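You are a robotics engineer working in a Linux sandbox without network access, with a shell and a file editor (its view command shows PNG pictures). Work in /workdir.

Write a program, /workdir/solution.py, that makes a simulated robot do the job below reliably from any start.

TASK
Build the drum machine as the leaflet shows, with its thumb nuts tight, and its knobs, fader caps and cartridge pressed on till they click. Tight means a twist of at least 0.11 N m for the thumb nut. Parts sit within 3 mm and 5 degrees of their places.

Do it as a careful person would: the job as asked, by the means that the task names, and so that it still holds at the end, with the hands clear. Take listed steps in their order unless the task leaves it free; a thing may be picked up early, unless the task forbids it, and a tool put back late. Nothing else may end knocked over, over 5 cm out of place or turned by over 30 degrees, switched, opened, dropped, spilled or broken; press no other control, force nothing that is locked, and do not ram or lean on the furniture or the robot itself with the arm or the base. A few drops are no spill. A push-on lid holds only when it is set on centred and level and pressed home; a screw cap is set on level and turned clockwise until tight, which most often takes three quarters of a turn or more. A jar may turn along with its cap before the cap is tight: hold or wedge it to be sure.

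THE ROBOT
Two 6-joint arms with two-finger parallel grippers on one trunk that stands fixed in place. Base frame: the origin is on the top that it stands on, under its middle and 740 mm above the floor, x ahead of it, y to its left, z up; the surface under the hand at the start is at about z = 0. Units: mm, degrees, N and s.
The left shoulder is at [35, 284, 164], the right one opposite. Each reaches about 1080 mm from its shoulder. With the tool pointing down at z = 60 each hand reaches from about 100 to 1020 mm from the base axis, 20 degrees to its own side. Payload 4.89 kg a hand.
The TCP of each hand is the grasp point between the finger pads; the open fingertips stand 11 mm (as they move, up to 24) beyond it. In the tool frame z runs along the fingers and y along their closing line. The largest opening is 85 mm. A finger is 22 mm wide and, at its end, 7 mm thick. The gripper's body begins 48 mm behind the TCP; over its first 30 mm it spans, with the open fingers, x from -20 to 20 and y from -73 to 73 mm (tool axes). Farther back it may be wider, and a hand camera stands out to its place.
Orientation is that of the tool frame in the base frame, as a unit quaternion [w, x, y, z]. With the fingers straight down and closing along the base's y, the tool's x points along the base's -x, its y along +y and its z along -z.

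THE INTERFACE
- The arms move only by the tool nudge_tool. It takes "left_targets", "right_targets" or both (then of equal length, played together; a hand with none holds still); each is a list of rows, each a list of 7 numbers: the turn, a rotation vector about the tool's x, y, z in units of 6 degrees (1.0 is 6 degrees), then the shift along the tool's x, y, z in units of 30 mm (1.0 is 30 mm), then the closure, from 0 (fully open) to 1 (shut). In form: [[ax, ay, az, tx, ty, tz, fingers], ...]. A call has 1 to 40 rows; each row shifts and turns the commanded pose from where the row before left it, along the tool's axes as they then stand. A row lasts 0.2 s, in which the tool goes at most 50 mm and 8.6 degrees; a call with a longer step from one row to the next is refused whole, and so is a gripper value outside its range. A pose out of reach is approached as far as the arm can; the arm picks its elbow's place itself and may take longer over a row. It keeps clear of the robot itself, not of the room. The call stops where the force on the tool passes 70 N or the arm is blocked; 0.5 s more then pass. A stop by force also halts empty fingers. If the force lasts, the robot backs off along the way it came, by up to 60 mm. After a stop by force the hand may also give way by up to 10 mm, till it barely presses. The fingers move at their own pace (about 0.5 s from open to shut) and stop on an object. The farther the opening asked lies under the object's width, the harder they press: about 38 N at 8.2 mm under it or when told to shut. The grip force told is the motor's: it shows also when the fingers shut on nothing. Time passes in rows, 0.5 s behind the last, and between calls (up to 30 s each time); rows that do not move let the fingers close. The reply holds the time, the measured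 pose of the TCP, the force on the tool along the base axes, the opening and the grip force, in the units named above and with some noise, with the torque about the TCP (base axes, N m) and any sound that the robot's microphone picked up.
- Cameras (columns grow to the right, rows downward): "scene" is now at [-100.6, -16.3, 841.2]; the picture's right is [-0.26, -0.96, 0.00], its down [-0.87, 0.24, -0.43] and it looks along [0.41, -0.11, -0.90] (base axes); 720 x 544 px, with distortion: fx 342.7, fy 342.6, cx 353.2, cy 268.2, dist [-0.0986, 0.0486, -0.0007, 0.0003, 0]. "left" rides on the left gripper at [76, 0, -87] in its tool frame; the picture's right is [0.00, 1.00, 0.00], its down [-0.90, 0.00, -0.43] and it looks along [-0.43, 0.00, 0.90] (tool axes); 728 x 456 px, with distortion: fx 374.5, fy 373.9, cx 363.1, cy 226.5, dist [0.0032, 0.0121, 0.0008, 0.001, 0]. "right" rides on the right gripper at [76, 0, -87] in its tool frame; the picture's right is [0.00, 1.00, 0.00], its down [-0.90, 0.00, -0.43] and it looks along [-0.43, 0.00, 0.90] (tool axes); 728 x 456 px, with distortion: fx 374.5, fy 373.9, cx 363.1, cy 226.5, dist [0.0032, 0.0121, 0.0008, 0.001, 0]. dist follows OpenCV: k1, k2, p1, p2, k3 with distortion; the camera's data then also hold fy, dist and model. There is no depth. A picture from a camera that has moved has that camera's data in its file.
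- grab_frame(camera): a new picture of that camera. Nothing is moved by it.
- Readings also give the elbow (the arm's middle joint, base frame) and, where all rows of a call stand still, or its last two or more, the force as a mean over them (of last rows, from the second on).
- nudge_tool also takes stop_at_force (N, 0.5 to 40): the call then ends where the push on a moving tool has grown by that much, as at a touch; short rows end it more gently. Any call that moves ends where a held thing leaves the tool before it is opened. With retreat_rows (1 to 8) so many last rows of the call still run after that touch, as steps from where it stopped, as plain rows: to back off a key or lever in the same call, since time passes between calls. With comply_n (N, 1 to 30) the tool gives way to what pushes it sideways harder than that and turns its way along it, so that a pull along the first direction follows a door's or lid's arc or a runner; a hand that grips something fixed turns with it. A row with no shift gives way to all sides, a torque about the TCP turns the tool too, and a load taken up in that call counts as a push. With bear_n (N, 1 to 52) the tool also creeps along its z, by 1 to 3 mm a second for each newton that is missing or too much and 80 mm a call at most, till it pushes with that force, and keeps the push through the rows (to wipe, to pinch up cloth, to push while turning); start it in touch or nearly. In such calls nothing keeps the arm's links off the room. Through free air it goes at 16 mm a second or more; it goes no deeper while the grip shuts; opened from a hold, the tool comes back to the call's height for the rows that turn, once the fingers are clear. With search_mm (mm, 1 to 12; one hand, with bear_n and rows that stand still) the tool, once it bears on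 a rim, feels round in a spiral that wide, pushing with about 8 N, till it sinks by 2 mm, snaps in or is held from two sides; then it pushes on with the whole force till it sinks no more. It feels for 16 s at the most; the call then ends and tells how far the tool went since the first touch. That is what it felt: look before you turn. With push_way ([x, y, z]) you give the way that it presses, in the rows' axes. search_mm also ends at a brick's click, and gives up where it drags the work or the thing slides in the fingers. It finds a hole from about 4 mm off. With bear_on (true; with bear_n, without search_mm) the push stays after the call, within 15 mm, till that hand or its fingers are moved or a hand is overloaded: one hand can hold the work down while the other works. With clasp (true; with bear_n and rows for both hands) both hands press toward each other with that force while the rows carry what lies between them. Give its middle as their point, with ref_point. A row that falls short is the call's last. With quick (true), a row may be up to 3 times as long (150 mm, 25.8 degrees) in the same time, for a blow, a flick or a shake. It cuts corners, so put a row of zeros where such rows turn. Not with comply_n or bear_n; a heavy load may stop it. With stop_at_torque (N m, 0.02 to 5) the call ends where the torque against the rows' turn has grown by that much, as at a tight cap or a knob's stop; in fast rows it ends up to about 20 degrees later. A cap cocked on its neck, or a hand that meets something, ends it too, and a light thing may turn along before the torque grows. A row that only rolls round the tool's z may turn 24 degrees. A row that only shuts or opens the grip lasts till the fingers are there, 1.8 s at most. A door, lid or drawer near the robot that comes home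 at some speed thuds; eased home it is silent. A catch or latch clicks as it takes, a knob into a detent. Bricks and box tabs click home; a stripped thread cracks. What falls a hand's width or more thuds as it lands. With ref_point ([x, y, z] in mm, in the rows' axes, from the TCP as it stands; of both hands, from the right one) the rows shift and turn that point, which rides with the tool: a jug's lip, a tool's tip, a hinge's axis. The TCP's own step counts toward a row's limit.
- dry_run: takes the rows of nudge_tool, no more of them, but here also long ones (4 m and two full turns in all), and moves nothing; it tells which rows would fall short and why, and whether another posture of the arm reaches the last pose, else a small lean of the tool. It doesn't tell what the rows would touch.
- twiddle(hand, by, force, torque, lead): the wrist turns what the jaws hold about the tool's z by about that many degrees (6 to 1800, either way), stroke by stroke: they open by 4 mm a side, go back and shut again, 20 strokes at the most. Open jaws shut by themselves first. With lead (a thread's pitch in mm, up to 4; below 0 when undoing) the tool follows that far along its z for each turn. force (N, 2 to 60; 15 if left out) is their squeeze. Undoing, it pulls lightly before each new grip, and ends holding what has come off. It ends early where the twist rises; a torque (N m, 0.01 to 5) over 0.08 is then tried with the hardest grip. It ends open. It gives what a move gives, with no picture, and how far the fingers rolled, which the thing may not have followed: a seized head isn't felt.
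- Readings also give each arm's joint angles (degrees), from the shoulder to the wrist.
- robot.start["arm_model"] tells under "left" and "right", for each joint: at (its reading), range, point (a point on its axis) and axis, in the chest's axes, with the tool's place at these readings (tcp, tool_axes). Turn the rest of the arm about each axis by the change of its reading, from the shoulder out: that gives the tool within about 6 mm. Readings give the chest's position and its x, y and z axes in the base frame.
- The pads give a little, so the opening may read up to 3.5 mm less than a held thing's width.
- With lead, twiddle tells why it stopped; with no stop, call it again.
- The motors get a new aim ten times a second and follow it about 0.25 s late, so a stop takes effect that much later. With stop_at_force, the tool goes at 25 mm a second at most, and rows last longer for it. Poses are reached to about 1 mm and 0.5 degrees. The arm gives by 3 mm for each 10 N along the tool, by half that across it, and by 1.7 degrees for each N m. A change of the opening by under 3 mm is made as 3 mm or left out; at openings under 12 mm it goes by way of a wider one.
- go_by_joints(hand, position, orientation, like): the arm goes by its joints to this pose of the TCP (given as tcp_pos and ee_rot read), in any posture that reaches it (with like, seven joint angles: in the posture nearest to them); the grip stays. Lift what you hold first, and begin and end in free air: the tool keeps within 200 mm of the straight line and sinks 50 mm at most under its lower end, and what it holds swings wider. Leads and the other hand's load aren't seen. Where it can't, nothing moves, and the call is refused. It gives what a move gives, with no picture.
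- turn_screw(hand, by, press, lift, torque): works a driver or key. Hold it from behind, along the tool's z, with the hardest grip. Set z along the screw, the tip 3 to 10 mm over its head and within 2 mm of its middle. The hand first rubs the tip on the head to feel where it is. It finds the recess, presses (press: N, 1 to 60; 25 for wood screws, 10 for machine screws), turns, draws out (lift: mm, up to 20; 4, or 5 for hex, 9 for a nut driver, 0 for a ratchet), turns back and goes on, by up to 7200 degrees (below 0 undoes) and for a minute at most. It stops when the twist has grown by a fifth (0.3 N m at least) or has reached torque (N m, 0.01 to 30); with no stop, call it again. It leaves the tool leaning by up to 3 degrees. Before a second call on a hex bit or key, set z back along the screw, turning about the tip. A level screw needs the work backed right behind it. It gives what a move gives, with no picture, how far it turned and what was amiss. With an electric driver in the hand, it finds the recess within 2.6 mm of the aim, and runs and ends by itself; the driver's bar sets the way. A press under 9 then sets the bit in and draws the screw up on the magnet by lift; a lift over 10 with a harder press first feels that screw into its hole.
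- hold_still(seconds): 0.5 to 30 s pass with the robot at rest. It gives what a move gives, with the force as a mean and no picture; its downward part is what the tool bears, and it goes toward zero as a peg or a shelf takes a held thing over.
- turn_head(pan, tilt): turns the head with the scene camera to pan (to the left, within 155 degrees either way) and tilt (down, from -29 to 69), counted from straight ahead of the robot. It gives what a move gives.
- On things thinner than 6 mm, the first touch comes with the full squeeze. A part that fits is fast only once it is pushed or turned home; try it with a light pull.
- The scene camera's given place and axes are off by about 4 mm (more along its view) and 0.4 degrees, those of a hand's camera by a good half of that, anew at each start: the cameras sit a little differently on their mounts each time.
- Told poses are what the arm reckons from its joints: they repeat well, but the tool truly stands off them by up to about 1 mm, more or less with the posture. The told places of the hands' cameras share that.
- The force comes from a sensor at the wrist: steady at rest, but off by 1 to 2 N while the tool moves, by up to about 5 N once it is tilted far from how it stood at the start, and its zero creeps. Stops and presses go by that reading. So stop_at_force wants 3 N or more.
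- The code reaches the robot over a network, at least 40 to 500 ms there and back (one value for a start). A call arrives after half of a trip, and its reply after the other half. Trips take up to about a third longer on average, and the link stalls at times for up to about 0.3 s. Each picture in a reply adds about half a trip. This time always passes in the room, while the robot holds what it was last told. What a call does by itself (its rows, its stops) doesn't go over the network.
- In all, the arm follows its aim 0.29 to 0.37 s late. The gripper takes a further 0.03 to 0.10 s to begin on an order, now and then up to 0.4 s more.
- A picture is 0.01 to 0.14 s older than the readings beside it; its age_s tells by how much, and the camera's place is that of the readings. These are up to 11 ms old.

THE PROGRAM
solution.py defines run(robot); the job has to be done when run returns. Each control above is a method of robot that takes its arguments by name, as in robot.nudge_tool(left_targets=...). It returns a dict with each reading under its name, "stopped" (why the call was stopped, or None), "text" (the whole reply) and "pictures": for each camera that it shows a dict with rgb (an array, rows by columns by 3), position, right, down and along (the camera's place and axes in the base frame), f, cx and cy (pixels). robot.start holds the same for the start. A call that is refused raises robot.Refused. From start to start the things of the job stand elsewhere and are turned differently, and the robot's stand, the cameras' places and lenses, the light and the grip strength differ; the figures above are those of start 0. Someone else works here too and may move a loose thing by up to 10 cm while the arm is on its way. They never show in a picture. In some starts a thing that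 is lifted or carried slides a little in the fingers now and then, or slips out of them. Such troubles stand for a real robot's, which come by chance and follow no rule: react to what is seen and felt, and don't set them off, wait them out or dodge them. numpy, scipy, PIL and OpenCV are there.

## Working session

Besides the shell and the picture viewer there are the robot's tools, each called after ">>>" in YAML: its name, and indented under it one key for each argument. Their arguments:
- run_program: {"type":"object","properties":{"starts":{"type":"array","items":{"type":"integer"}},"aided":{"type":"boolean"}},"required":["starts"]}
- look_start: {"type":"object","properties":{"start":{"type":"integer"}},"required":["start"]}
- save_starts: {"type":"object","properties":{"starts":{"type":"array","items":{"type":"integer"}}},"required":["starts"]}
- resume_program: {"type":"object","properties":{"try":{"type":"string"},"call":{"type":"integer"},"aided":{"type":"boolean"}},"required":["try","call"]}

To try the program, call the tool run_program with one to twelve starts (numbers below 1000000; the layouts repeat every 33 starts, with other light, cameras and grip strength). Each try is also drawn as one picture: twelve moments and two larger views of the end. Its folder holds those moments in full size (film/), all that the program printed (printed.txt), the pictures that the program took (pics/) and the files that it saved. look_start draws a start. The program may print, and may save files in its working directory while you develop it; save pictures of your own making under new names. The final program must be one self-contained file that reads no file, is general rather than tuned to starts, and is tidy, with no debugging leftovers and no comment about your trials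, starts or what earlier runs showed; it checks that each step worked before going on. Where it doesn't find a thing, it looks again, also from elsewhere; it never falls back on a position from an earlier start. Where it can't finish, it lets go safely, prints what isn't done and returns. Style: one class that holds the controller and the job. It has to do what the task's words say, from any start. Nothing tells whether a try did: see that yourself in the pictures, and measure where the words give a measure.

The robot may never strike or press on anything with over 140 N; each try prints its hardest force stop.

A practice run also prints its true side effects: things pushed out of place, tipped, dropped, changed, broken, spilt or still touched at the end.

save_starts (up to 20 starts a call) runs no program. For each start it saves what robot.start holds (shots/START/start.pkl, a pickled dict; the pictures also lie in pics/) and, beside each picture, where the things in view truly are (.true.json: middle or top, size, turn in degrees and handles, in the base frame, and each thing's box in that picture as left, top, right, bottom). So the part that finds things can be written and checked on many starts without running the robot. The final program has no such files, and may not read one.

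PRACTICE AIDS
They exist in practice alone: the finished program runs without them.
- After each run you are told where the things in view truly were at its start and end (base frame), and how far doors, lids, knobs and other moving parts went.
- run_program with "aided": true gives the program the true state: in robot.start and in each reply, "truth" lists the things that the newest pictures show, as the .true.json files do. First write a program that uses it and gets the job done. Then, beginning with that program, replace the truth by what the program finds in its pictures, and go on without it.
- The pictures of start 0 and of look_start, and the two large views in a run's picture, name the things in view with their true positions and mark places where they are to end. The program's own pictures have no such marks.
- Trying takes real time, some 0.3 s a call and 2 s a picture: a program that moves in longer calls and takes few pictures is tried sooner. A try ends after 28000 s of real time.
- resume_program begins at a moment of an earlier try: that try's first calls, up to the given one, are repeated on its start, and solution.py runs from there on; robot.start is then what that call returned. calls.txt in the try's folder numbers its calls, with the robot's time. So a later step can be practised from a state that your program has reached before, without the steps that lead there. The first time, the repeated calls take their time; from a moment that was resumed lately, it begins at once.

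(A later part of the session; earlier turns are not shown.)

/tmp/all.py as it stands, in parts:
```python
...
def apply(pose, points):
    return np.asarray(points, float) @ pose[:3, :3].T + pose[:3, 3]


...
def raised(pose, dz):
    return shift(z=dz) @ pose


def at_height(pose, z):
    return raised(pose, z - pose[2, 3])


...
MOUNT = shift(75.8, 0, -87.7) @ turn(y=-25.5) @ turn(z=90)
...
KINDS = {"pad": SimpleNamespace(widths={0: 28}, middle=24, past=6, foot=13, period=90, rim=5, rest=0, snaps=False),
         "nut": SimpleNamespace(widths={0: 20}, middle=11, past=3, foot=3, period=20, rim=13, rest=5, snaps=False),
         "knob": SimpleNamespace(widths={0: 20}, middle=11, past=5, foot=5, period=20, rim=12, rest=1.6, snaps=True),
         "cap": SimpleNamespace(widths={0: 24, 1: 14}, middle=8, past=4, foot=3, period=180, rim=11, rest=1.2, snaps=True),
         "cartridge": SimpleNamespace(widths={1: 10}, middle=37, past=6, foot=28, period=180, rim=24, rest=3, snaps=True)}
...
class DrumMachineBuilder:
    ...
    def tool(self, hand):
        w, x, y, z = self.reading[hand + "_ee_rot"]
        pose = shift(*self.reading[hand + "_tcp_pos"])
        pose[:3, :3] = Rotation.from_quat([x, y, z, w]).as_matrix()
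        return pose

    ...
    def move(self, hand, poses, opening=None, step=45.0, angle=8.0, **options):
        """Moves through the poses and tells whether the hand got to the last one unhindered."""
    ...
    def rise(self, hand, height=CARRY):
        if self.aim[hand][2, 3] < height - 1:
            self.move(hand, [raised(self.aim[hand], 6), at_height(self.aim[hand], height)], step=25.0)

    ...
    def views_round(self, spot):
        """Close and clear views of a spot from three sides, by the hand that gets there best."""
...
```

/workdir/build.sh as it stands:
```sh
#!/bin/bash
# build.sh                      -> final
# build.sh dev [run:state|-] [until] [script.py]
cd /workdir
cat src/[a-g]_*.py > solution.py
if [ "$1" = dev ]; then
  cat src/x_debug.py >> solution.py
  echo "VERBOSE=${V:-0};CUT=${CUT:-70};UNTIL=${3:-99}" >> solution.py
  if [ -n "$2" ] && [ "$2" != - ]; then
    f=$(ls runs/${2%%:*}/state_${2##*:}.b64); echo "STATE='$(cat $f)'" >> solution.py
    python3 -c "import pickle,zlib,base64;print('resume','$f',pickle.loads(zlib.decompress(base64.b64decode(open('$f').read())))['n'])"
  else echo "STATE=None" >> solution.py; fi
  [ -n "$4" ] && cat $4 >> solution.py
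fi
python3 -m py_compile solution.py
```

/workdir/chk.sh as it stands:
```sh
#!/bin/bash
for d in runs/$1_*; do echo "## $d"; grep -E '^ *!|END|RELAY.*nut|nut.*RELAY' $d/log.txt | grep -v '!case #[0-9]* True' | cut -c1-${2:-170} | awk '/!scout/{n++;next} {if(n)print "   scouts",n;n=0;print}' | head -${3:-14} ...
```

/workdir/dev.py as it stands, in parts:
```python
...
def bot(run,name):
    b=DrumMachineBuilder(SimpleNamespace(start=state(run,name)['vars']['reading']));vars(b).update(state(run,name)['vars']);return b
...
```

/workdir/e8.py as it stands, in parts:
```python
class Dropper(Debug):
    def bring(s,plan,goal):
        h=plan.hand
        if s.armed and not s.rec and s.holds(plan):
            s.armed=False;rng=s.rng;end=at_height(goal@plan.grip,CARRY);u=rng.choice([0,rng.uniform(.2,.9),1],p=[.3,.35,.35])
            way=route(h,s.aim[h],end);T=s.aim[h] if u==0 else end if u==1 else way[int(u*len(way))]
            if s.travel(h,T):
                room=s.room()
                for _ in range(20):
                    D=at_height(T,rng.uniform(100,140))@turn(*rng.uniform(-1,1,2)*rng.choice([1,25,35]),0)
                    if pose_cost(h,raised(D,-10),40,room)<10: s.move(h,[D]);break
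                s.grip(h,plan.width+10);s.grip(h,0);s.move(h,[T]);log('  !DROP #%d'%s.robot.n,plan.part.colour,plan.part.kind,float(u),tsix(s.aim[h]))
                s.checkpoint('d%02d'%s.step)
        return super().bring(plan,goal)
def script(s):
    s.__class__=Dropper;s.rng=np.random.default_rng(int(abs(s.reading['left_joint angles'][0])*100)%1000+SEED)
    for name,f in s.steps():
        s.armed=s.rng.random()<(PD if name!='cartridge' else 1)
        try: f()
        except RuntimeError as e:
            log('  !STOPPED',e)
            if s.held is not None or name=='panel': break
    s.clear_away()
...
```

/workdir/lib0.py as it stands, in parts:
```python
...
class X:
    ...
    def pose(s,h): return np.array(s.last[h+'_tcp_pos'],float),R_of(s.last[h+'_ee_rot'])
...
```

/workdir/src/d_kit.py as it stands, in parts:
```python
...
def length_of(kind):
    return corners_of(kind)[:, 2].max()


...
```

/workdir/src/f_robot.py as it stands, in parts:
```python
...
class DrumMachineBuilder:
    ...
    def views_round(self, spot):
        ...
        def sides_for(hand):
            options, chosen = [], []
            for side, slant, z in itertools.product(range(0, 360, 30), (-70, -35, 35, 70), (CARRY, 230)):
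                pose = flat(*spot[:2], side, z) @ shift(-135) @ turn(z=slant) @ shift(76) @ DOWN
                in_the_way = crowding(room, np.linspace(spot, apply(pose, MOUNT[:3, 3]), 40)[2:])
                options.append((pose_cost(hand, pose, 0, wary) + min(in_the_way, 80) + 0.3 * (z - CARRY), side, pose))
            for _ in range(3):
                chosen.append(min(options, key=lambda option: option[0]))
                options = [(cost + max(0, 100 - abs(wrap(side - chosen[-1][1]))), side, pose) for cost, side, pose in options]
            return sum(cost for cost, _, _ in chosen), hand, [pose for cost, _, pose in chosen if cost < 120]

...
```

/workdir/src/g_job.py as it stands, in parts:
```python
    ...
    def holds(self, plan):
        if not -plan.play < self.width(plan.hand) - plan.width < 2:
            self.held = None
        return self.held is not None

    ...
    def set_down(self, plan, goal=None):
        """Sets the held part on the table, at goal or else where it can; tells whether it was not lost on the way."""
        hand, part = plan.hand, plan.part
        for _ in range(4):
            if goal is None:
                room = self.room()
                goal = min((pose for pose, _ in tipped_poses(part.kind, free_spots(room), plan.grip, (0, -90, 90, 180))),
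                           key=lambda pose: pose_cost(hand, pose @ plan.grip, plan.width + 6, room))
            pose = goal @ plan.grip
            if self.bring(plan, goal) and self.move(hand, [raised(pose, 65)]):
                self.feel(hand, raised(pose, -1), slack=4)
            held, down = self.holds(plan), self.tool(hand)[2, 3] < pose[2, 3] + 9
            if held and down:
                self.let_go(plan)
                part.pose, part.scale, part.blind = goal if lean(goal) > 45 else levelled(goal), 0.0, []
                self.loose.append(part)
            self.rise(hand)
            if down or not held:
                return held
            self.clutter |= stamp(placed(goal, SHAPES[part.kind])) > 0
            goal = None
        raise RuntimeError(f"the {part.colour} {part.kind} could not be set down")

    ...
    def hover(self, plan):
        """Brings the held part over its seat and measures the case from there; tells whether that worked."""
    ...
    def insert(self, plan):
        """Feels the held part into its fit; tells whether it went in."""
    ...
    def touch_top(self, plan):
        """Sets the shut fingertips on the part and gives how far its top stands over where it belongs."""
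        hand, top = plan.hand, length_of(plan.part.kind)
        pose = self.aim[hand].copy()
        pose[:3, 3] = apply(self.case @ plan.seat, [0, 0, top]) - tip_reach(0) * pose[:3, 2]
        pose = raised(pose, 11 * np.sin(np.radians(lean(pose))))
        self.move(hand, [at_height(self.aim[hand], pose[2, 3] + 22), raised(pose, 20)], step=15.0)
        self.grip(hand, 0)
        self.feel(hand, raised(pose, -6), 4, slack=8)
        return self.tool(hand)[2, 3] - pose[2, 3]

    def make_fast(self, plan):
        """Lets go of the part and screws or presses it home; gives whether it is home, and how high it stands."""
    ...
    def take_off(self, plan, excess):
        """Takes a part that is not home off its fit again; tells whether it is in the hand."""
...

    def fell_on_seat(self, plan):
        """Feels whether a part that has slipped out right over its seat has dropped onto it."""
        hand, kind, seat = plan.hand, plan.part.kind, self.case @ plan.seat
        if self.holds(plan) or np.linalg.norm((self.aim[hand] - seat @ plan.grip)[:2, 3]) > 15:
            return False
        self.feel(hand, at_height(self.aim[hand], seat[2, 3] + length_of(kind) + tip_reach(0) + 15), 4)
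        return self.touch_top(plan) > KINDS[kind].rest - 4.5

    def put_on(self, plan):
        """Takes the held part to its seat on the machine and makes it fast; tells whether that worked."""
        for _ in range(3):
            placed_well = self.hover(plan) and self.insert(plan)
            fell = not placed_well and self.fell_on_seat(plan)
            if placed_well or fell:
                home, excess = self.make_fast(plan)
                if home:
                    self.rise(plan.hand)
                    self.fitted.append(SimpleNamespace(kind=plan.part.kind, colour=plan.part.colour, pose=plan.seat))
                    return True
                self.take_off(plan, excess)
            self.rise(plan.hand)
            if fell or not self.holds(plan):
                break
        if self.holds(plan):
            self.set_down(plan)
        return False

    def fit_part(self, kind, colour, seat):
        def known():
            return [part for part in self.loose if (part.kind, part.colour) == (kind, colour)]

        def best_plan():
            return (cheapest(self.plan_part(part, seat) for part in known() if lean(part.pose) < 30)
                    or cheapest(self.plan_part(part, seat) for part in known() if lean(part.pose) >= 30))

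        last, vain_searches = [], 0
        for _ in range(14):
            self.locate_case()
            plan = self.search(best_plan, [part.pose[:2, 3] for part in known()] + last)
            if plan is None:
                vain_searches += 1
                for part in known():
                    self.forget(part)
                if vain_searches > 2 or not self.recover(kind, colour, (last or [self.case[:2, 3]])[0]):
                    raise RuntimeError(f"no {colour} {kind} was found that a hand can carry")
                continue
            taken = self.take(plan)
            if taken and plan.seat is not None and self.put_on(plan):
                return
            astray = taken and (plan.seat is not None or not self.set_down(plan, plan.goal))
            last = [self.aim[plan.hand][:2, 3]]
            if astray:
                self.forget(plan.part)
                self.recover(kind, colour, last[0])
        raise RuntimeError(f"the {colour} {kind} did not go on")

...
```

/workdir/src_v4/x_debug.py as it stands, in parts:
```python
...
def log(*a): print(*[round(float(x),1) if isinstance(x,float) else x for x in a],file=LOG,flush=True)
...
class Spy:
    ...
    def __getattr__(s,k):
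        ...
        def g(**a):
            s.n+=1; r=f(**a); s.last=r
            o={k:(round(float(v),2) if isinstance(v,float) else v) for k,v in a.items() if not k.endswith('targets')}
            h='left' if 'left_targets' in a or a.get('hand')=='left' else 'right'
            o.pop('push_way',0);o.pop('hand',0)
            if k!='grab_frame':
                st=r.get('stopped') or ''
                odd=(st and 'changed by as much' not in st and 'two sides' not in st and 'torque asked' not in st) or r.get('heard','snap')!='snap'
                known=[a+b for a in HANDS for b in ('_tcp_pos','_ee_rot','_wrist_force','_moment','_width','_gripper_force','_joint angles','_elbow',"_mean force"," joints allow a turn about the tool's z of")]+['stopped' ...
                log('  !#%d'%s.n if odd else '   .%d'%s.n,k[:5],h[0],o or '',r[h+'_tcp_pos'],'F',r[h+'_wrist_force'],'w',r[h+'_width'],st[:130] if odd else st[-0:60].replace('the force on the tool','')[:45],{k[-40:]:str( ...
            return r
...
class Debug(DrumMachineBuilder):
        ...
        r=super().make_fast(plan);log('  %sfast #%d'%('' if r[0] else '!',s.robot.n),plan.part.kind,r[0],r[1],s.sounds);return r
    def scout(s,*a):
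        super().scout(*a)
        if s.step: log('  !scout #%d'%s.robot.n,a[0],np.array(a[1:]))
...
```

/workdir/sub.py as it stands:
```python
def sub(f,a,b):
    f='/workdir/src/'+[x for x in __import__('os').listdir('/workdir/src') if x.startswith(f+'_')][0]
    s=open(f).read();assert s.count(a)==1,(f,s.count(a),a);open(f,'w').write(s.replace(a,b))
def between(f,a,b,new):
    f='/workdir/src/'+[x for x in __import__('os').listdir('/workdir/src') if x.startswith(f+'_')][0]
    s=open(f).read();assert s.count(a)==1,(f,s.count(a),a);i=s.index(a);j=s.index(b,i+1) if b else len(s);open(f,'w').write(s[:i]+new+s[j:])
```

```bash
cd /workdir && cat > s1.py <<'E'
from sub import *
sub('g','''        self.move(hand, [at_height(self.aim[hand], pose[2, 3] + 22), raised(pose, 20)], step=15.0)
''','''        over = max(pose[2, 3] + 20, self.aim[hand][2, 3] + 3)
        self.move(hand, [at_height(self.aim[hand], over + 2), at_height(pose, over)], step=15.0)
''')
between('g','    def fell_on_seat(','    def fit_part(','''    def fell_on_seat(self, plan):
        """Feels whether a part that has slipped out right over its seat has dropped onto it."""
        aside = np.linalg.norm((self.aim[plan.hand] - self.case @ plan.seat @ plan.grip)[:2, 3])
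        return not self.holds(plan) and aside < 15 and self.touch_top(plan) > KINDS[plan.part.kind].rest - 4.5

    def put_on(self, plan):
        """Takes the held part to its seat on the machine and makes it fast; tells whether that worked."""
        for _ in range(3):
            over = self.hover(plan)
            went_in = over and self.insert(plan)
            fell = not went_in and self.fell_on_seat(plan)
            if went_in or fell:
                home, excess = self.make_fast(plan)
                if home:
                    self.rise(plan.hand)
                    self.fitted.append(SimpleNamespace(kind=plan.part.kind, colour=plan.part.colour, pose=plan.seat))
                    return True
                self.take_off(plan, excess)
            self.rise(plan.hand)
            if fell or not over:
                break
        if self.holds(plan):
            self.set_down(plan)
        return False

''')
sub('g','''self.tool(hand)[2, 3] < pose[2, 3] + 9
''','''self.tool(hand)[2, 3] < pose[2, 3] + max(9, 0.4 * length_of(part.kind))
''')
E
python3 s1.py; awk '/#383/,/^== /' runs/035_start29/log.txt | head -0; grep -n -B14 -A8 'recover #395' runs/035_start30/log.txt | grep -v ' look' | cut -c1-190; grep -n -B9 -A12 'insert #94' runs/035_start30/log.txt | cut -c1-190
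```

```text
107-   .87 nudge r  [255.8, -207.7, 120.2] F [0.1, 0.5, 0.7] w 26.9  
108-  !#88 nudge r {'stop_at_force': 6.01} [255.8, -207.8, 84.7] F [0.1, -0.6, 0.2] w 0.0 stopped in row 8 (right hand): the held thing left the tool; the commanded pose is now the measured 
109-   .89 nudge r {'stop_at_force': 6.01} [256.0, -207.8, 72.2] F [-0.6, 0.0, 0.8] w 0.0  
110-   .90 nudge r  [256.0, -207.8, 72.3] F [-0.8, 0.0, 0.7] w 0.0  
111-   .91 nudge r  [256.0, -207.8, 72.3] F [-0.7, -0.2, 0.8] w 0.0  
112-   .92 nudge r  [255.1, -207.8, 72.1] F [-0.3, -0.1, 0.6] w 0.0  
113-   .93 nudge r {'stop_at_force': 5.01} [254.9, -207.7, 67.3] F [-0.2, -0.1, 2.3] w 0.0 stopped in row 4 (right hand):  changed 
114-   .94 nudge r {'stop_at_force': 5.01} [254.8, -207.7, 67.4] F [0.2, 0.0, 1.9] w 0.0 stopped in row 2 (right hand):  changed 
115-  !LOST #94 0.0 [ 254.8 -207.7   67.4   -0.3    0.1 -179.2]
116:  !insert #94 pad False [-0.9  0.1 11.9]  case [ 311.4 -299.1   -0.8  -89.5]
117-   .95 nudge r  [254.7, -207.9, 139.7] F [0.3, 0.2, -0.3] w 0.0  
118-   .96 nudge r  [251.0, -207.2, 330.0] F [-0.2, 0.8, -0.1] w 0.0  
119-   .97 look r
120-   .98 nudge r  [243.8, -76.6, 138.9] F [-0.1, 0.0, 0.6] w 0.0  
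121-   .99 look r
122-   .100 nudge r  [367.0, -265.4, 138.6] F [-1.2, 0.3, 0.2] w 0.0  
123-   .101 look r
124-   .102 nudge r  [178.5, -162.8, 139.3] F [0.8, 0.4, -0.1] w 0.0  
125-   .103 look r
126-  !inspect #97-103 red pad [ 251.1 -207.1   45. ] (array([ 255.9, -207.9,   27.6]), 'tilt 3 low 15.0') [([257.0, -209.0, 29.0], 0)]
127-   .104 nudge r  [254.8, -206.3, 139.2] F [-0.1, 1.0, 0.5] w 40.0  
128-   .105 nudge r  [255.1, -206.0, 115.0] F [-0.2, 0.3, 0.4] w 40.0  
```

```bash
cd /workdir && cat > s1.py <<'E'
from sub import *
sub('g','''        """Feels whether a part that has slipped out right over its seat has dropped onto it."""
        aside = np.linalg.norm((self.aim[plan.hand] - self.case @ plan.seat @ plan.grip)[:2, 3])
        return not self.holds(plan) and aside < 15 and self.touch_top(plan) > KINDS[plan.part.kind].rest - 4.5
''','''        """Feels whether a part that has slipped out right over its seat has dropped onto it.

        A pad feels the same on any side, so it has to be looked at instead."""
        kind, aside = plan.part.kind, np.linalg.norm((self.aim[plan.hand] - self.case @ plan.seat @ plan.grip)[:2, 3])
        return kind != "pad" and aside < 15 and not self.holds(plan) and self.touch_top(plan) > KINDS[kind].rest - 4.5
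''')
E
python3 s1.py; awk '/^== 10/,/^== 12/' runs/035_start30/log.txt | grep -v '^   \.' | cut -c1-190 | head -24; echo;  awk '/#37[0-9] /,/#400/' runs/035_start29/log.txt | grep -v ' look' | cut -c1-170 | head -24; awk '/#47[5-9]/,/#490/' runs/035_start29/log.txt | grep -v ' look' | cut -c1-170 | head -14
```

```text
== 10 thumb nut #300 t=709 cpu=26
 take #300 yellow nut right [282.1  60.2   0.    0.    0.   -0.4] cost 0  tool [  0.   -0.  149.6]
  held #308 nut [1.  0.2 1.3] [-0.   0.3 -0. ] 0.96 46 [(array([ 1. , -0.2, -0.6]), 1)]
  insert #314 nut True [0.4 0.4 4.5]  case [ 311.1 -299.4    0.3  -89.5]
  fast #323 nut True -1.5 
== 11 thumb nut #324 t=902 cpu=27
 take #324 yellow nut left [428.7  10.3   0.    0.    0.   -0.7] cost 6  tool [  -0.    -0.  -130.7]
  held #333 nut [0.3 0.1 0.4] [-0.   0.2  0. ] 0.96 48 [(array([0.3, 0.2, 0.5]), 0)]
  insert #336 nut True [ 0.7 -0.4  4.6]  case [ 310.2 -299.2   -0.   -89.4]
  fast #345 nut True -0.6 
== 12 thumb nut #346 t=1105 cpu=29
```

```bash
cd /workdir && awk '/^== 12/,/^== 14/' runs/035_start30/log.txt | grep -v '^   \.' | cut -c1-190 | head -24; echo; grep -E '#(38[0-9]|48[0-9]|58[0-9]) ' -B3 runs/035_start29/log.txt | grep -v ' look' | cut -c1-170 | head -44
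```

```text
== 12 thumb nut #346 t=1105 cpu=29
 take #346 yellow nut right [375.6  70.8   0.    0.    0.   -0.3] cost 6  tool [ -0.   -0.  -70.3]
  !DROP #359 yellow nut 1.0 [ 381.  -429.1  140.    -0.2   -0.1 -139.3]
  !LOST #359 0.0 [ 381.2 -429.   140.5   -0.    -0.4 -139.7]
  !inspect #361-367 yellow nut [ 375.9 -433.6   45. ] (array([ 376.4, -433.4,   46.8]), 'tilt 92 low 37.2') [([375.0, -436.0, 47.0], 90)]
  !pick_up #373 right True w 19.2 19 cost 31 lean 0 -> 72 goal tilt 20
  !inspect #381-387 yellow nut [327.8 -71.    9. ] (array([328.7, -70.9,   6.2]), 'tilt 5 low -1.0') [([330.0, -71.0, 8.0], 0)]
  !recover #387 True t=1220 cpu=36
 take #387 yellow nut right [328.2 -70.6   0.    0.    0.  106.4] cost 0  tool [  0.   -0.  -43.6]
  !#393 nudge r  [329.8, -70.4, 132.7] F [0.1, 1.0, 0.2] w 0.0 stopped in row 6 (right hand): the held thing left the tool; the commanded pose is now the measured one 
  !LOST #393 0.0 [329.8 -70.4 132.7   0.1   0.  -43.4]
  !inspect #395-401 yellow nut [327.9 -70.7   9. ] (array([328.6, -70.7,   6.2]), 'tilt 3 low -0.7') [([330.0, -71.0, 8.0], 0)]
  !recover #401 True t=1257 cpu=38
 take #401 yellow nut right [328.6 -70.4   0.    0.    0.    2.7] cost 0  tool [ -0.   -0.  -87.3]
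  held #409 nut [0.  0.2 0.5] [-0.  -0.1 -0. ] 0.85 41 [(array([ 0.6, -1.6,  1.1]), 0)]
  insert #412 nut True [ 0.1 -0.6  4.5]  case [ 310.3 -298.4    0.5  -89.2]
  fast #421 nut True -1.6 
== 13 thumb nut #422 t=1452 cpu=40
 take #422 yellow nut left [ 148.5 -202.3    0.     0.     0.     0.1] cost 6  tool [-0.  -0.  10.1]
  !DROP #435 yellow nut 0.6 [ 238.2 -169.6  140.     0.1    0.4   20.9]
  !LOST #435 0.0 [ 238.3 -170.   140.3   -0.1    0.4   21. ]
  !inspect #438-444 yellow nut [ 251.3 -131.     9. ] (array([ 252.6, -133.1,    9.4]), 'tilt 86 low 0.1') [([254.0, -133.0, 10.0], 90)]
  !pick_up #449 right True w 19.5 19 cost 19 lean 25 -> 51 goal tilt 10
  !inspect #456-462 yellow nut [327.4  -0.5   9. ] (array([328. ,  -0.4,   5.7]), 'tilt 5 low -1.4') [([330.0, 0.0, 8.0], 0)]

   .379 nudge r  [403.1, -138.9, 66.8] F [1.9, -0.6, 4.0] w 19.1  
   .380 nudge r {'stop_at_force': 5.0} [402.9, -138.9, 75.9] F [1.4, 0.0, -0.4] w 19.1  
   .381 nudge r  [402.6, -138.5, 139.9] F [1.2, -0.6, -0.1] w 19.1  
  !pick_up #381 right True w 19.1 19 cost 28 lean 25 -> 60 goal tilt 90
   .382 nudge l  [48.1, 201.8, 607.7] F [0.4, 0.3, 0.8] w 0.0  
  !#383 nudge r  [306.8, 34.7, 140.2] F [0.0, -1.5, -0.4] w 0.0 stopped in row 11 (right hand): the held thing left the tool; the commanded pose is now the measured one {
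  !fly FAILED #383 right [277.4  87.1 140.    0.4  59.9 154.9] [306.8  34.7 140.2  18.6  39.3 159.9]
  !LOST #383 0.0 [306.8  34.7 140.2  18.6  39.3 159.9]
--
   .479 nudge r {'stop_at_force': 7.0} [305.4, -20.2, 29.6] F [1.0, 0.4, -0.7] w 30.7  
   .480 nudge r  [306.2, -20.6, 34.2] F [0.1, -2.0, 10.6] w 0.0  
   .481 nudge r  [306.3, -20.6, 34.2] F [0.4, -1.9, 10.7] w 0.0  
  !LOST #481 0.0 [306.3 -20.6  34.2  -0.2 -25.7  90.1]
   .482 nudge r  [306.3, -20.6, 34.5] F [0.5, 0.1, -0.8] w 30.7  
   .483 nudge r  [304.6, -19.1, 135.8] F [1.0, 0.0, -0.9] w 30.7  
   .484 nudge r  [304.7, -19.1, 135.7] F [1.0, 0.0, -1.0] w 30.7  
  !pick_up #484 right False w 30.7 19 cost 26 lean 25 -> 68 goal tilt 90
--
   .577 nudge r {'stop_at_force': 7.04} [347.9, -213.4, 65.6] F [1.5, -1.6, 2.1] w 30.7  
   .578 nudge r  [348.9, -213.1, 68.2] F [2.8, -0.2, 9.1] w 15.8  
   .579 nudge r  [348.9, -213.2, 68.2] F [2.7, -0.3, 9.0] w 15.8  
  !#580 nudge r {'stop_at_force': 5.04} [347.3, -213.4, 75.5] F [1.5, -1.2, 1.1] w 0.0 stopped in row 4 (right hand): the held thing left the tool; the commanded pose is 
   .581 nudge r {'stop_at_force': 5.04} [347.4, -213.4, 75.6] F [1.3, -1.3, 1.1] w 0.0  
   .582 nudge r  [347.2, -213.6, 140.0] F [1.7, -1.4, 0.9] w 0.0  
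  !pick_up #582 right True w 0.0 19 cost 38 lean 26 -> 61 goal tilt 90
  !LOST #582 0.0 [ 347.2 -213.6  140.     7.7  -24.9 -177.7]
```

```bash
cd /workdir && sed -e 's/p=\[.3,.35,.35\]/p=[.0,.2,.8]/' -e "s/PD if name!='cartridge' else 1/0 if 'pad' in name else PD if name!='cartridge' else 1/" -e 's/^PD=.5/PD=.3/' e8.py > e9.py && cat > s1.py <<'E'
from sub import *
sub('x','''    def scout(s,*a):''','''    def fell_on_seat(s,plan):
        n=s.robot.n;r=super().fell_on_seat(plan)
        if s.robot.n>n: log('  !fell_on_seat #%d'%s.robot.n,r,s.tool(plan.hand)[2,3])
        return r
    def scout(s,*a):''')
sub('x',"""or r.get('heard','snap')!='snap'""","""or r.get('heard','snap')!='snap' or 'leant' in r['text'] or 'would meet' in r['text']""")
E
python3 s1.py; ./build.sh dev - 99 e9.py
cat > s2.py <<'E'
from dev import *
b=bot('035_start3','12');P=[]
b.travel=lambda h,p,o:P.append((h,p)) or False
for spot in ([571,224,9],[410,-3,9],[300,-50,45],[170,-364,9],[100,-100,9],[640,200,9]):
    t=time.time();P.clear();b.views_round(np.array(spot,float));print(spot,round(time.time()-t,1),[(h[0],apply(p,MOUNT[:3,3]).round()) for h,p in P])
E
python3 s2.py
```

```text
[571, 224, 9] 0.4 [('l', array([436., 224., 228.])), ('l', array([571.,  89., 228.])), ('l', array([638., 341., 228.]))]
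[410, -3, 9] 0.6 [('l', array([293.,  64., 228.])), ('l', array([ 410., -138.,  228.])), ('l', array([527.,  65., 228.]))]
[300, -50, 45] 0.7 [('l', array([367.,  67., 228.])), ('l', array([165., -50., 228.])), ('l', array([ 368., -167.,  228.]))]
[170, -364, 9] 0.6 [('l', array([ 287., -296.,  228.])), ('l', array([  53., -296.,  228.])), ('l', array([ 170., -499.,  228.]))]
[100, -100, 9] 0.6 [('l', array([167.,  17., 228.])), ('l', array([ -35., -100.,  228.])), ('l', array([ 168., -217.,  228.]))]
[640, 200, 9] 0.3 [('l', array([640., 335., 228.])), ('l', array([505., 200., 228.])), ('l', array([572.,  83., 228.]))]
```

```bash
cd /workdir && sed -i 's/np.linspace(spot, apply(pose, MOUNT\[:3, 3\]), 40)\[2:\]/np.linspace(spot - 7 * UP, apply(pose, MOUNT[:3, 3]), 40)[2:]/' src/f_robot.py && python3 s2.py && ./build.sh dev - 99 e9.py
```

```text
[571, 224, 9] 0.5 [('l', array([454., 156., 228.])), ('l', array([571.,  89., 228.])), ('l', array([638., 341., 228.]))]
[410, -3, 9] 0.7 [('l', array([342., 114., 228.])), ('l', array([ 410., -138.,  228.])), ('l', array([527.,  65., 228.]))]
[300, -50, 45] 0.7 [('l', array([367.,  67., 228.])), ('l', array([165., -50., 228.])), ('l', array([ 368., -167.,  228.]))]
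[170, -364, 9] 0.6 [('l', array([ 287., -296.,  228.])), ('l', array([  53., -296.,  228.])), ('l', array([ 170., -499.,  228.]))]
[100, -100, 9] 0.6 [('l', array([167.,  17., 228.])), ('l', array([ -35., -100.,  228.])), ('l', array([ 168., -217.,  228.]))]
[640, 200, 9] 0.4 [('l', array([640., 335., 228.])), ('l', array([505., 200., 228.])), ('l', array([572.,  83., 228.]))]
```

>>> run_program:
  starts: [23,24,30,32]
  aided: true

```text
start 23: the program ran to its end; ended at 1955 s after 685 calls; force stops 0; side effects: none; picture: runs/037_start23/film.png
truly, at the start (base frame, mm): drum machine case middle [316.0, -265.0, 25.0], turned -94.0 degrees; red pad middle [125.0, -249.0, 15.0], turned -113.0 degrees; red pad middle [244.0, -67.0, 15.0], turned -58.0 degrees; yellow pad middle [220.0, 129.0, 15.0], turned 131.0 degrees; yellow pad middle [545.0, 115.0, 15.0], turned -156.0 degrees; green pad middle [274.0, 22.0, 15.0], turned -34.0 degrees; green pad middle [206.0, 58.0, 15.0], turned 163.0 degrees; blue pad middle [469.0, 40.0, 15.0], turned 0.0 degrees; blue pad middle [149.0, -137.0, 15.0], turned 33.0 degrees; top panel middle [266.0, -690.0, 18.0], turned -85.0 degrees; thumb nut middle [353.0, -54.0, 8.0], turned 110.0 degrees; thumb nut middle [381.0, -7.0, 8.0], turned -89.0 degrees; thumb nut middle [306.0, -29.0, 8.0], turned 122.0 degrees; thumb nut middle [417.0, -66.0, 8.0], turned 70.0 degrees; red knob middle [422.0, 58.0, 9.0], turned -21.0 degrees; yellow knob middle [478.0, -150.0, 9.0], turned 107.0 degrees
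truly, at the end (base frame, mm): drum machine case middle [315.0, -264.0, 25.0], turned -94.0 degrees; red pad middle [265.0, -168.0, 29.0], turned -94.0 degrees; red pad middle [310.0, -171.0, 29.0], turned -94.0 degrees; yellow pad middle [263.0, -212.0, 29.0], turned 86.0 degrees; yellow pad middle [307.0, -215.0, 29.0], turned 176.0 degrees; green pad middle [260.0, -257.0, 29.0], turned -94.0 degrees; green pad middle [304.0, -259.0, 29.0], turned 176.0 degrees; blue pad middle [301.0, -303.0, 29.0], turned -4.0 degrees; blue pad middle [257.0, -300.0, 29.0], turned -4.0 degrees; top panel middle [314.0, -263.0, 52.0], turned -94.0 degrees; thumb nut middle [393.0, -138.0, 44.0], turned 63.0 degrees; thumb nut middle [236.0, -389.0, 44.0], turned -144.0 degrees; thumb nut middle [376.0, -398.0, 44.0], turned 81.0 degrees; thumb nut middle [253.0, -129.0, 44.0], turned 26.0 degrees; red knob middle [370.0, -175.0, 47.0], turned -35.0 degrees; yellow knob middle [368.0, -219.0, 47.0], turned 88.0 degrees

start 24: the program ran to its end; ended at 1742 s after 562 calls; force stops 0; side effects: none; picture: runs/037_start24/film.png
truly, at the start (base frame, mm): drum machine case middle [322.0, -125.0, 25.0], turned -89.0 degrees; red pad middle [275.0, 137.0, 15.0], turned 31.0 degrees; red pad middle [576.0, 179.0, 15.0], turned 108.0 degrees; yellow pad middle [153.0, -59.0, 15.0], turned 113.0 degrees; yellow pad middle [300.0, 275.0, 15.0], turned -63.0 degrees; green pad middle [235.0, 299.0, 15.0], turned -138.0 degrees; green pad middle [464.0, -19.0, 15.0], turned 176.0 degrees; blue pad middle [217.0, 136.0, 15.0], turned -111.0 degrees; blue pad middle [483.0, 282.0, 15.0], turned -18.0 degrees; top panel middle [336.0, -491.0, 18.0],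 turned -121.0 degrees; thumb nut middle [507.0, -158.0, 8.0], turned 161.0 degrees; thumb nut middle [376.0, 64.0, 8.0], turned 69.0 degrees; thumb nut middle [362.0, 206.0, 8.0], turned -171.0 degrees; thumb nut middle [206.0, 73.0, 8.0], turned 115.0 degrees; red knob middle [439.0, 155.0, 9.0], turned 155.0 degrees; yellow knob middle [108.0, 53.0, 9.0], turned -137.0 degrees
truly, at the end (base frame, mm): drum machine case middle [316.0, -128.0, 25.0], turned -89.0 degrees; red pad middle [304.0, -36.0, 29.0], turned 1.0 degrees; red pad middle [259.0, -37.0, 29.0], turned -179.0 degrees; yellow pad middle [260.0, -81.0, 29.0], turned 91.0 degrees; yellow pad middle [304.0, -80.0, 29.0], turned -89.0 degrees; green pad middle [305.0, -124.0, 29.0], turned -179.0 degrees; green pad middle [261.0, -125.0, 29.0], turned -179.0 degrees; blue pad middle [306.0, -168.0, 29.0], turned -179.0 degrees; blue pad middle [262.0, -168.0, 29.0], turned 1.0 degrees; top panel middle [317.0, -127.0, 52.0], turned -89.0 degrees; thumb nut middle [249.0, -259.0, 44.0], turned 123.0 degrees; thumb nut middle [244.0, 1.0, 44.0], turned 47.0 degrees; thumb nut middle [384.0, 4.0, 44.0], turned 145.0 degrees; thumb nut middle [389.0, -256.0, 44.0], turned 34.0 degrees; red knob middle [365.0, -35.0, 47.0], turned 146.0 degrees; yellow knob middle [365.0, -79.0, 47.0], turned -166.0 degrees

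start 30: the program ran to its end; ended at 2491 s after 755 calls; force stops 0; side effects: none; picture: runs/037_start30/film.png
truly, at the start (base frame, mm): drum machine case middle [313.0, -300.0, 25.0], turned -90.0 degrees; red pad middle [333.0, -69.0, 15.0], turned -19.0 degrees; red pad middle [413.0, -78.0, 15.0], turned -118.0 degrees; yellow pad middle [27.0, -123.0, 15.0], turned -64.0 degrees; yellow pad middle [576.0, 82.0, 15.0], turned -123.0 degrees; green pad middle [456.0, -195.0, 15.0], turned -43.0 degrees; green pad middle [355.0, 10.0, 15.0], turned 136.0 degrees; blue pad middle [161.0, 138.0, 15.0], turned 88.0 degrees; top panel middle [378.0, -713.0, 18.0], turned -35.0 degrees; thumb nut middle [282.0, 60.0, 8.0], turned 140.0 degrees; thumb nut middle [149.0, -203.0, 8.0], turned -43.0 degrees; thumb nut middle [429.0, 11.0, 8.0], turned 105.0 degrees; thumb nut middle [377.0, 71.0, 8.0], turned 24.0 degrees; red knob middle [465.0, -134.0, 9.0], turned 3.0 degrees; yellow knob middle [167.0, -149.0, 9.0], turned -54.0 degrees; green knob middle [535.0, -54.0, 9.0], turned -141.0 degrees
truly, at the end (base frame, mm): drum machine case middle [310.0, -299.0, 25.0], turned -90.0 degrees; red pad middle [299.0, -208.0, 29.0], turned 0.0 degrees; red pad middle [256.0, -207.0, 29.0], turned -90.0 degrees; yellow pad middle [255.0, -251.0, 29.0], turned -90.0 degrees; yellow pad middle [299.0, -252.0, 29.0], turned 180.0 degrees; green pad middle [255.0, -295.0, 29.0], turned -90.0 degrees; green pad middle [299.0, -295.0, 29.0], turned 90.0 degrees; blue pad middle [254.0, -339.0, 29.0], turned 90.0 degrees; blue pad middle [299.0, -339.0, 29.0], turned 0.0 degrees; top panel middle [309.0, -299.0, 52.0], turned -90.0 degrees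; thumb nut middle [381.0, -170.0, 44.0], turned 77.0 degrees; thumb nut middle [241.0, -169.0, 44.0], turned -66.0 degrees; thumb nut middle [240.0, -429.0, 44.0], turned 46.0 degrees; thumb nut middle [380.0, -430.0, 44.0], turned -84.0 degrees; red knob middle [360.0, -208.0, 47.0], turned 15.0 degrees; yellow knob middle [360.0, -252.0, 47.0], turned -44.0 degrees

start 32: the program ran to its end; ended at 2027 s after 631 calls; force stops 0; side effects: none; picture: runs/037_start32/film.png
truly, at the start (base frame, mm): drum machine case middle [313.0, -250.0, 25.0], turned -90.0 degrees; red pad middle [103.0, -27.0, 15.0], turned -4.0 degrees; red pad middle [363.0, 61.0, 15.0], turned -74.0 degrees; yellow pad middle [198.0, 73.0, 15.0], turned 164.0 degrees; yellow pad middle [61.0, -78.0, 15.0], turned -6.0 degrees; green pad middle [193.0, -4.0, 15.0], turned 37.0 degrees; green pad middle [252.0, 166.0, 15.0], turned 146.0 degrees; blue pad middle [371.0, -4.0, 15.0], turned 61.0 degrees; blue pad middle [562.0, 99.0, 15.0], turned -102.0 degrees; top panel middle [366.0, -631.0, 18.0], turned -120.0 degrees; thumb nut middle [92.0, -246.0, 8.0], turned 110.0 degrees; thumb nut middle [260.0, 48.0, 8.0], turned 56.0 degrees; thumb nut middle [173.0, -179.0, 8.0], turned 63.0 degrees; thumb nut middle [512.0, 46.0, 8.0], turned -136.0 degrees; red knob middle [432.0, -223.0, 9.0], turned -146.0 degrees; yellow knob middle [413.0, 64.0, 9.0], turned 43.0 degrees
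truly, at the end (base frame, mm): drum machine case middle [310.0, -252.0, 25.0], turned -89.0 degrees; red pad middle [253.0, -162.0, 29.0], turned 1.0 degrees; red pad middle [297.0, -160.0, 29.0], turned -89.0 degrees; yellow pad middle [297.0, -205.0, 29.0], turned 91.0 degrees; yellow pad middle [253.0, -205.0, 29.0], turned -89.0 degrees; green pad middle [254.0, -250.0, 29.0], turned 1.0 degrees; green pad middle [298.0, -249.0, 29.0], turned 91.0 degrees; blue pad middle [300.0, -293.0, 29.0], turned 1.0 degrees; blue pad middle [256.0, -293.0, 29.0], turned -179.0 degrees; top panel middle [310.0, -252.0, 52.0], turned -89.0 degrees; thumb nut middle [382.0, -381.0, 44.0], turned 106.0 degrees; thumb nut middle [243.0, -384.0, 44.0], turned -2.0 degrees; thumb nut middle [237.0, -124.0, 44.0], turned 21.0 degrees; thumb nut middle [377.0, -121.0, 44.0], turned -176.0 degrees; red knob middle [358.0, -159.0, 47.0], turned -154.0 degrees; yellow knob middle [359.0, -203.0, 47.0], turned 14.0 degrees
```

```bash
cd /workdir; cat runs/037_*/printed.txt | cut -c1-200; ./chk.sh 037 150 42 | grep -v '!case\|!LOST\|!fly'
```

```text
## runs/037_start23
  !#141 nudge l  [274.1, 22.7, 139.7] F [0.2, -0.1, -0.6] w 0.0 stopped in row 6 (left hand): the held thing left the tool; the commanded pose is now 
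  !inspect #145-152 green pad [274.7  22.1   9. ] (array([274.1,  22.6,  12.4]), 'tilt 1 low 0.3') [([274.0, 23.0, 15.0], 0)]
  !recover #152 True t=304 cpu=13
   scouts 1
  !DROP #381 yellow knob 1.0 [ 368.4 -218.2  140.     0.     0.    76.6]
  !fell_on_seat #384 False 74.5
  !inspect #388-396 yellow knob [ 378.  -241.6   45. ] (array([ 377.9, -240.8,   43.4]), 'tilt 3 low 36.2') [([378.0, -241.0, 46.0], 0)]
  !pick_up #402 left True w 19.2 20 cost 1 lean 3 -> 0 goal tilt 0
  !inspect #410-417 yellow knob [386.3 -42.    9. ] (array([386.7, -42.2,   6.4]), 'tilt 1 low -0.5') [([387.0, -42.0, 9.0], 0)]
  !recover #417 True t=1383 cpu=34
  !DROP #470 blue knob 1.0 [ 361.7 -306.7  140.    -0.2    0.    76.4]
  !fell_on_seat #473 False 74.0
  !inspect #479-485 blue knob [ 483.4 -333.7    9. ] (array([ 479.6, -333.8,   13.4]), 'tilt 49 low 1.2') []
  !pick_up #490 right True w 19.5 21 cost 17 lean 25 -> 64 goal tilt 10
  !inspect #498-506 blue knob [383.5  58.7   9. ] (array([380.5,  58.4,  14.5]), 'tilt 168 low 1.6') []
  !pick_up #511 left True w 19.2 21 cost 25 lean 25 -> 53 goal tilt 90
  !inspect #519-526 blue knob [324.3  -3.8   9. ] (array([324.6,  -2.7,  10.4]), 'tilt 89 low 0.1') []
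  !pick_up #531 left True w 19.2 21 cost 7 lean 15 -> 65 goal tilt 10
  !inspect #539-546 blue knob [258.3  -1.3   9. ] (array([258.3,  -1.1,   6.6]), 'tilt 1 low -0.2') []
  !recover #546 True t=1673 cpu=53
  !DROP #579 black cap 1.0 [ 366.1   30.7  140.     0.4   64.7 -149.9]
  !inspect #582-589 black cap [409.8 -14.2   9. ] (array([412.5, -12.5,   9.3]), 'tilt 1 low -0.4') []
  !recover #589 True t=1768 cpu=58
  !DROP #654 orange cartridge 0.4 [ 425.2 -318.   140.    -0.    -0.1  -83.3]
  !inspect #657-664 orange cartridge [ 441.7 -316.8    9. ] (array([ 424.9, -317. ,   23.6]), 'tilt 1 low 0.1') []
  !recover #664 True t=1918 cpu=63
END #685 t=1954
## runs/037_start24
   scouts 1
  !#425 nudge l  [420.9, 103.9, 140.8] F [0.9, 1.5, 0.6] w 0.0 stopped in row 13 (left hand): the held thing left the tool; the commanded pose is now 
  !inspect #427-433 black cap [368.5  62.4   9. ] (array([370.7,  60.9,   6.4]), 'tilt 91 low -1.6') []
  !pick_up #438 left True w 24.4 24 cost 17 lean 5 -> 71 goal tilt 20
  !inspect #446-452 black cap [260.8  97.1   9. ] (array([262.8,  97.3,   9.4]), 'tilt 2 low -0.3') []
  !recover #452 True t=1496 cpu=36
  !DROP #486 black cap 1.0 [316.2 148.3 140.   -0.1  65.  -30.3]
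  !inspect #489-495 black cap [275.6 167.9   9. ] (array([275.4, 168.8,   6.3]), 'tilt 96 low -0.8') []
  !pick_up #501 right True w 24.0 24 cost 11 lean 25 -> 71 goal tilt 0
  !inspect #513-519 black cap [293.4 160.8   9. ] (array([294.7, 161.4,   9.2]), 'tilt 1 low -0.4') []
  !recover #519 True t=1658 cpu=42
  !DROP #551 orange cartridge 1.0 [ 369.6 -210.   140.    -0.     0.1  -88.5]
  !fell_on_seat #555 True 84.4
END #562 t=1742
## runs/037_start30
  !take FAILED #92 40.0 seen True [  25.  -123.4    0.     0.     0.    25.9]
  !lay_panel #225 False [412.3  66.1  -0.2   0.5  -0.1  55.2]
  !take_panel FAILED #229
  !take FAILED #493 36.0 seen True [324.6 -62.9   7.   90.    0.   36.6]
  !DROP #536 orange cartridge 1.0 [ 358.1 -383.4  140.     0.     0.2   89.8]
  !fell_on_seat #539 False 76.8
  !inspect #544-551 orange cartridge [ 319.8 -385.1   45. ] (array([ 318.2, -386.3,   50.7]), 'tilt 63 low 35.0') []
  !pick_up #556 right False w 52.5 40 cost 71 lean 2 -> 63 goal tilt 0
  !inspect #558-564 orange cartridge [ 319.6 -384.8   45. ] (array([ 318.2, -386.5,   50.7]), 'tilt 64 low 35.2') []
  !pick_up #569 right False w 52.5 40 cost 71 lean 1 -> 64 goal tilt 0
  !inspect #571-577 orange cartridge [ 319.7 -384.8   45. ] (array([ 318.2, -386.5,   50.5]), 'tilt 63 low 34.9') []
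  !pick_up #583 right False w 52.5 40 cost 71 lean 1 -> 63 goal tilt 0
  !inspect #585-591 orange cartridge [ 320.1 -385.    45. ] (array([ 318.3, -386.4,   50.6]), 'tilt 64 low 35.1') []
  !pick_up #596 right False w 52.8 40 cost 70 lean 1 -> 64 goal tilt 0
  !inspect #598-604 orange cartridge [ 319.9 -384.9   45. ] (array([ 318.2, -386.6,   50.7]), 'tilt 63 low 35.0') []
  !pick_up #609 right False w 52.8 40 cost 71 lean 1 -> 63 goal tilt 0
  !inspect #611-617 orange cartridge [ 319.9 -384.8   45. ] (array([ 318.1, -386.4,   50.6]), 'tilt 63 low 35.0') []
  !pick_up #622 right False w 52.5 40 cost 72 lean 1 -> 63 goal tilt 0
  !inspect #624-630 orange cartridge [ 319.9 -384.8   45. ] (array([ 318.3, -386.5,   50.5]), 'tilt 63 low 34.8') []
  !pick_up #640 right False w 60.0 54 cost 72 lean 0 -> 0 goal tilt 63
  !inspect #643-650 orange cartridge [ 314.3 -376.3   45. ] (array([ 311.1, -377.9,   51.2]), 'tilt 90 low 37.2') []
  !pick_up #660 right False w 46.7 41 cost 60 lean 0 -> 0 goal tilt 90
  !recover #660 False t=2238 cpu=95
   scouts 16
  !inspect #702-708 orange cartridge [ 323.1 -370.5   45. ] (array([ 314. , -371.9,   57.6]), 'tilt 89 low 36.8') []
  !pick_up #716 left True w 9.9 11 cost 16 lean 17 -> 74 goal tilt 0
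  !inspect #724-732 orange cartridge [334.5 -70.3   9. ] (array([330.3, -69.4,  23. ]), 'tilt 0 low -0.2') []
  !recover #732 True t=2439 cpu=102
END #755 t=2491
## runs/037_start32
  !DROP #265 yellow nut 1.0 [ 242.2 -384.1  140.    -0.1    0.3  -59.1]
  !fell_on_seat #268 False 73.1
  !#278 nudge l  [231.8, -443.8, 146.0] F [-0.7, -0.2, 0.9] w 0.0  {' reach, approached as far as the arm can': "row 9 (row 9: the arm would meet the 
  !inspect #272-281 yellow nut [ 190.2 -374.9    9. ] (array([ 190.4, -375.9,    9.3]), 'tilt 175 low 0.2') [([191.0, -376.0, 8.0], 180)]
  !pick_up #288 left True w 20.0 19 cost 32 lean 15 -> 65 goal tilt 105
  !inspect #297-304 yellow nut [338.4  86.6   9. ] (array([338.2,  85.1,  10.1]), 'tilt 86 low 0.7') [([339.0, 86.0, 10.0], 90)]
  !pick_up #309 left True w 20.0 19 cost 8 lean 25 -> 61 goal tilt 0
  !inspect #316-322 yellow nut [346.6 152.4   9. ] (array([347. , 153.1,   7.2]), 'tilt 9 low -0.2') [([347.0, 153.0, 8.0], 0)]
  !recover #322 True t=904 cpu=34
  !DROP #468 blue knob 1.0 [ 359.1 -290.8  140.    -0.2    0.1 -178.9]
  !fell_on_seat #471 True 79.6
  !DROP #550 orange cartridge 1.0 [ 360.6 -335.5  140.    -0.2    0.   -89.3]
  !fell_on_seat #553 False 76.6
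  !inspect #557-565 orange cartridge [ 354.6 -309.    45. ] (array([ 353.6, -309.6,   49. ]), 'tilt 91 low 36.9') []
  !pick_up #572 left True w 40.0 40 cost 44 lean 20 -> 71 goal tilt 20
  !inspect #580-587 orange cartridge [233.6 -13.6   9. ] (array([235.4, -13.7,   5.5]), 'tilt 91 low -0.3') []
  !pick_up #592 left True w 40.0 40 cost 5 lean 15 -> 76 goal tilt 0
  !inspect #600-607 orange cartridge [261.8  -1.3   9. ] (array([259.4,  -0.4,  23.5]), 'tilt 1 low 0.0') []
  !recover #607 True t=1982 cpu=55
END #631 t=2027
```

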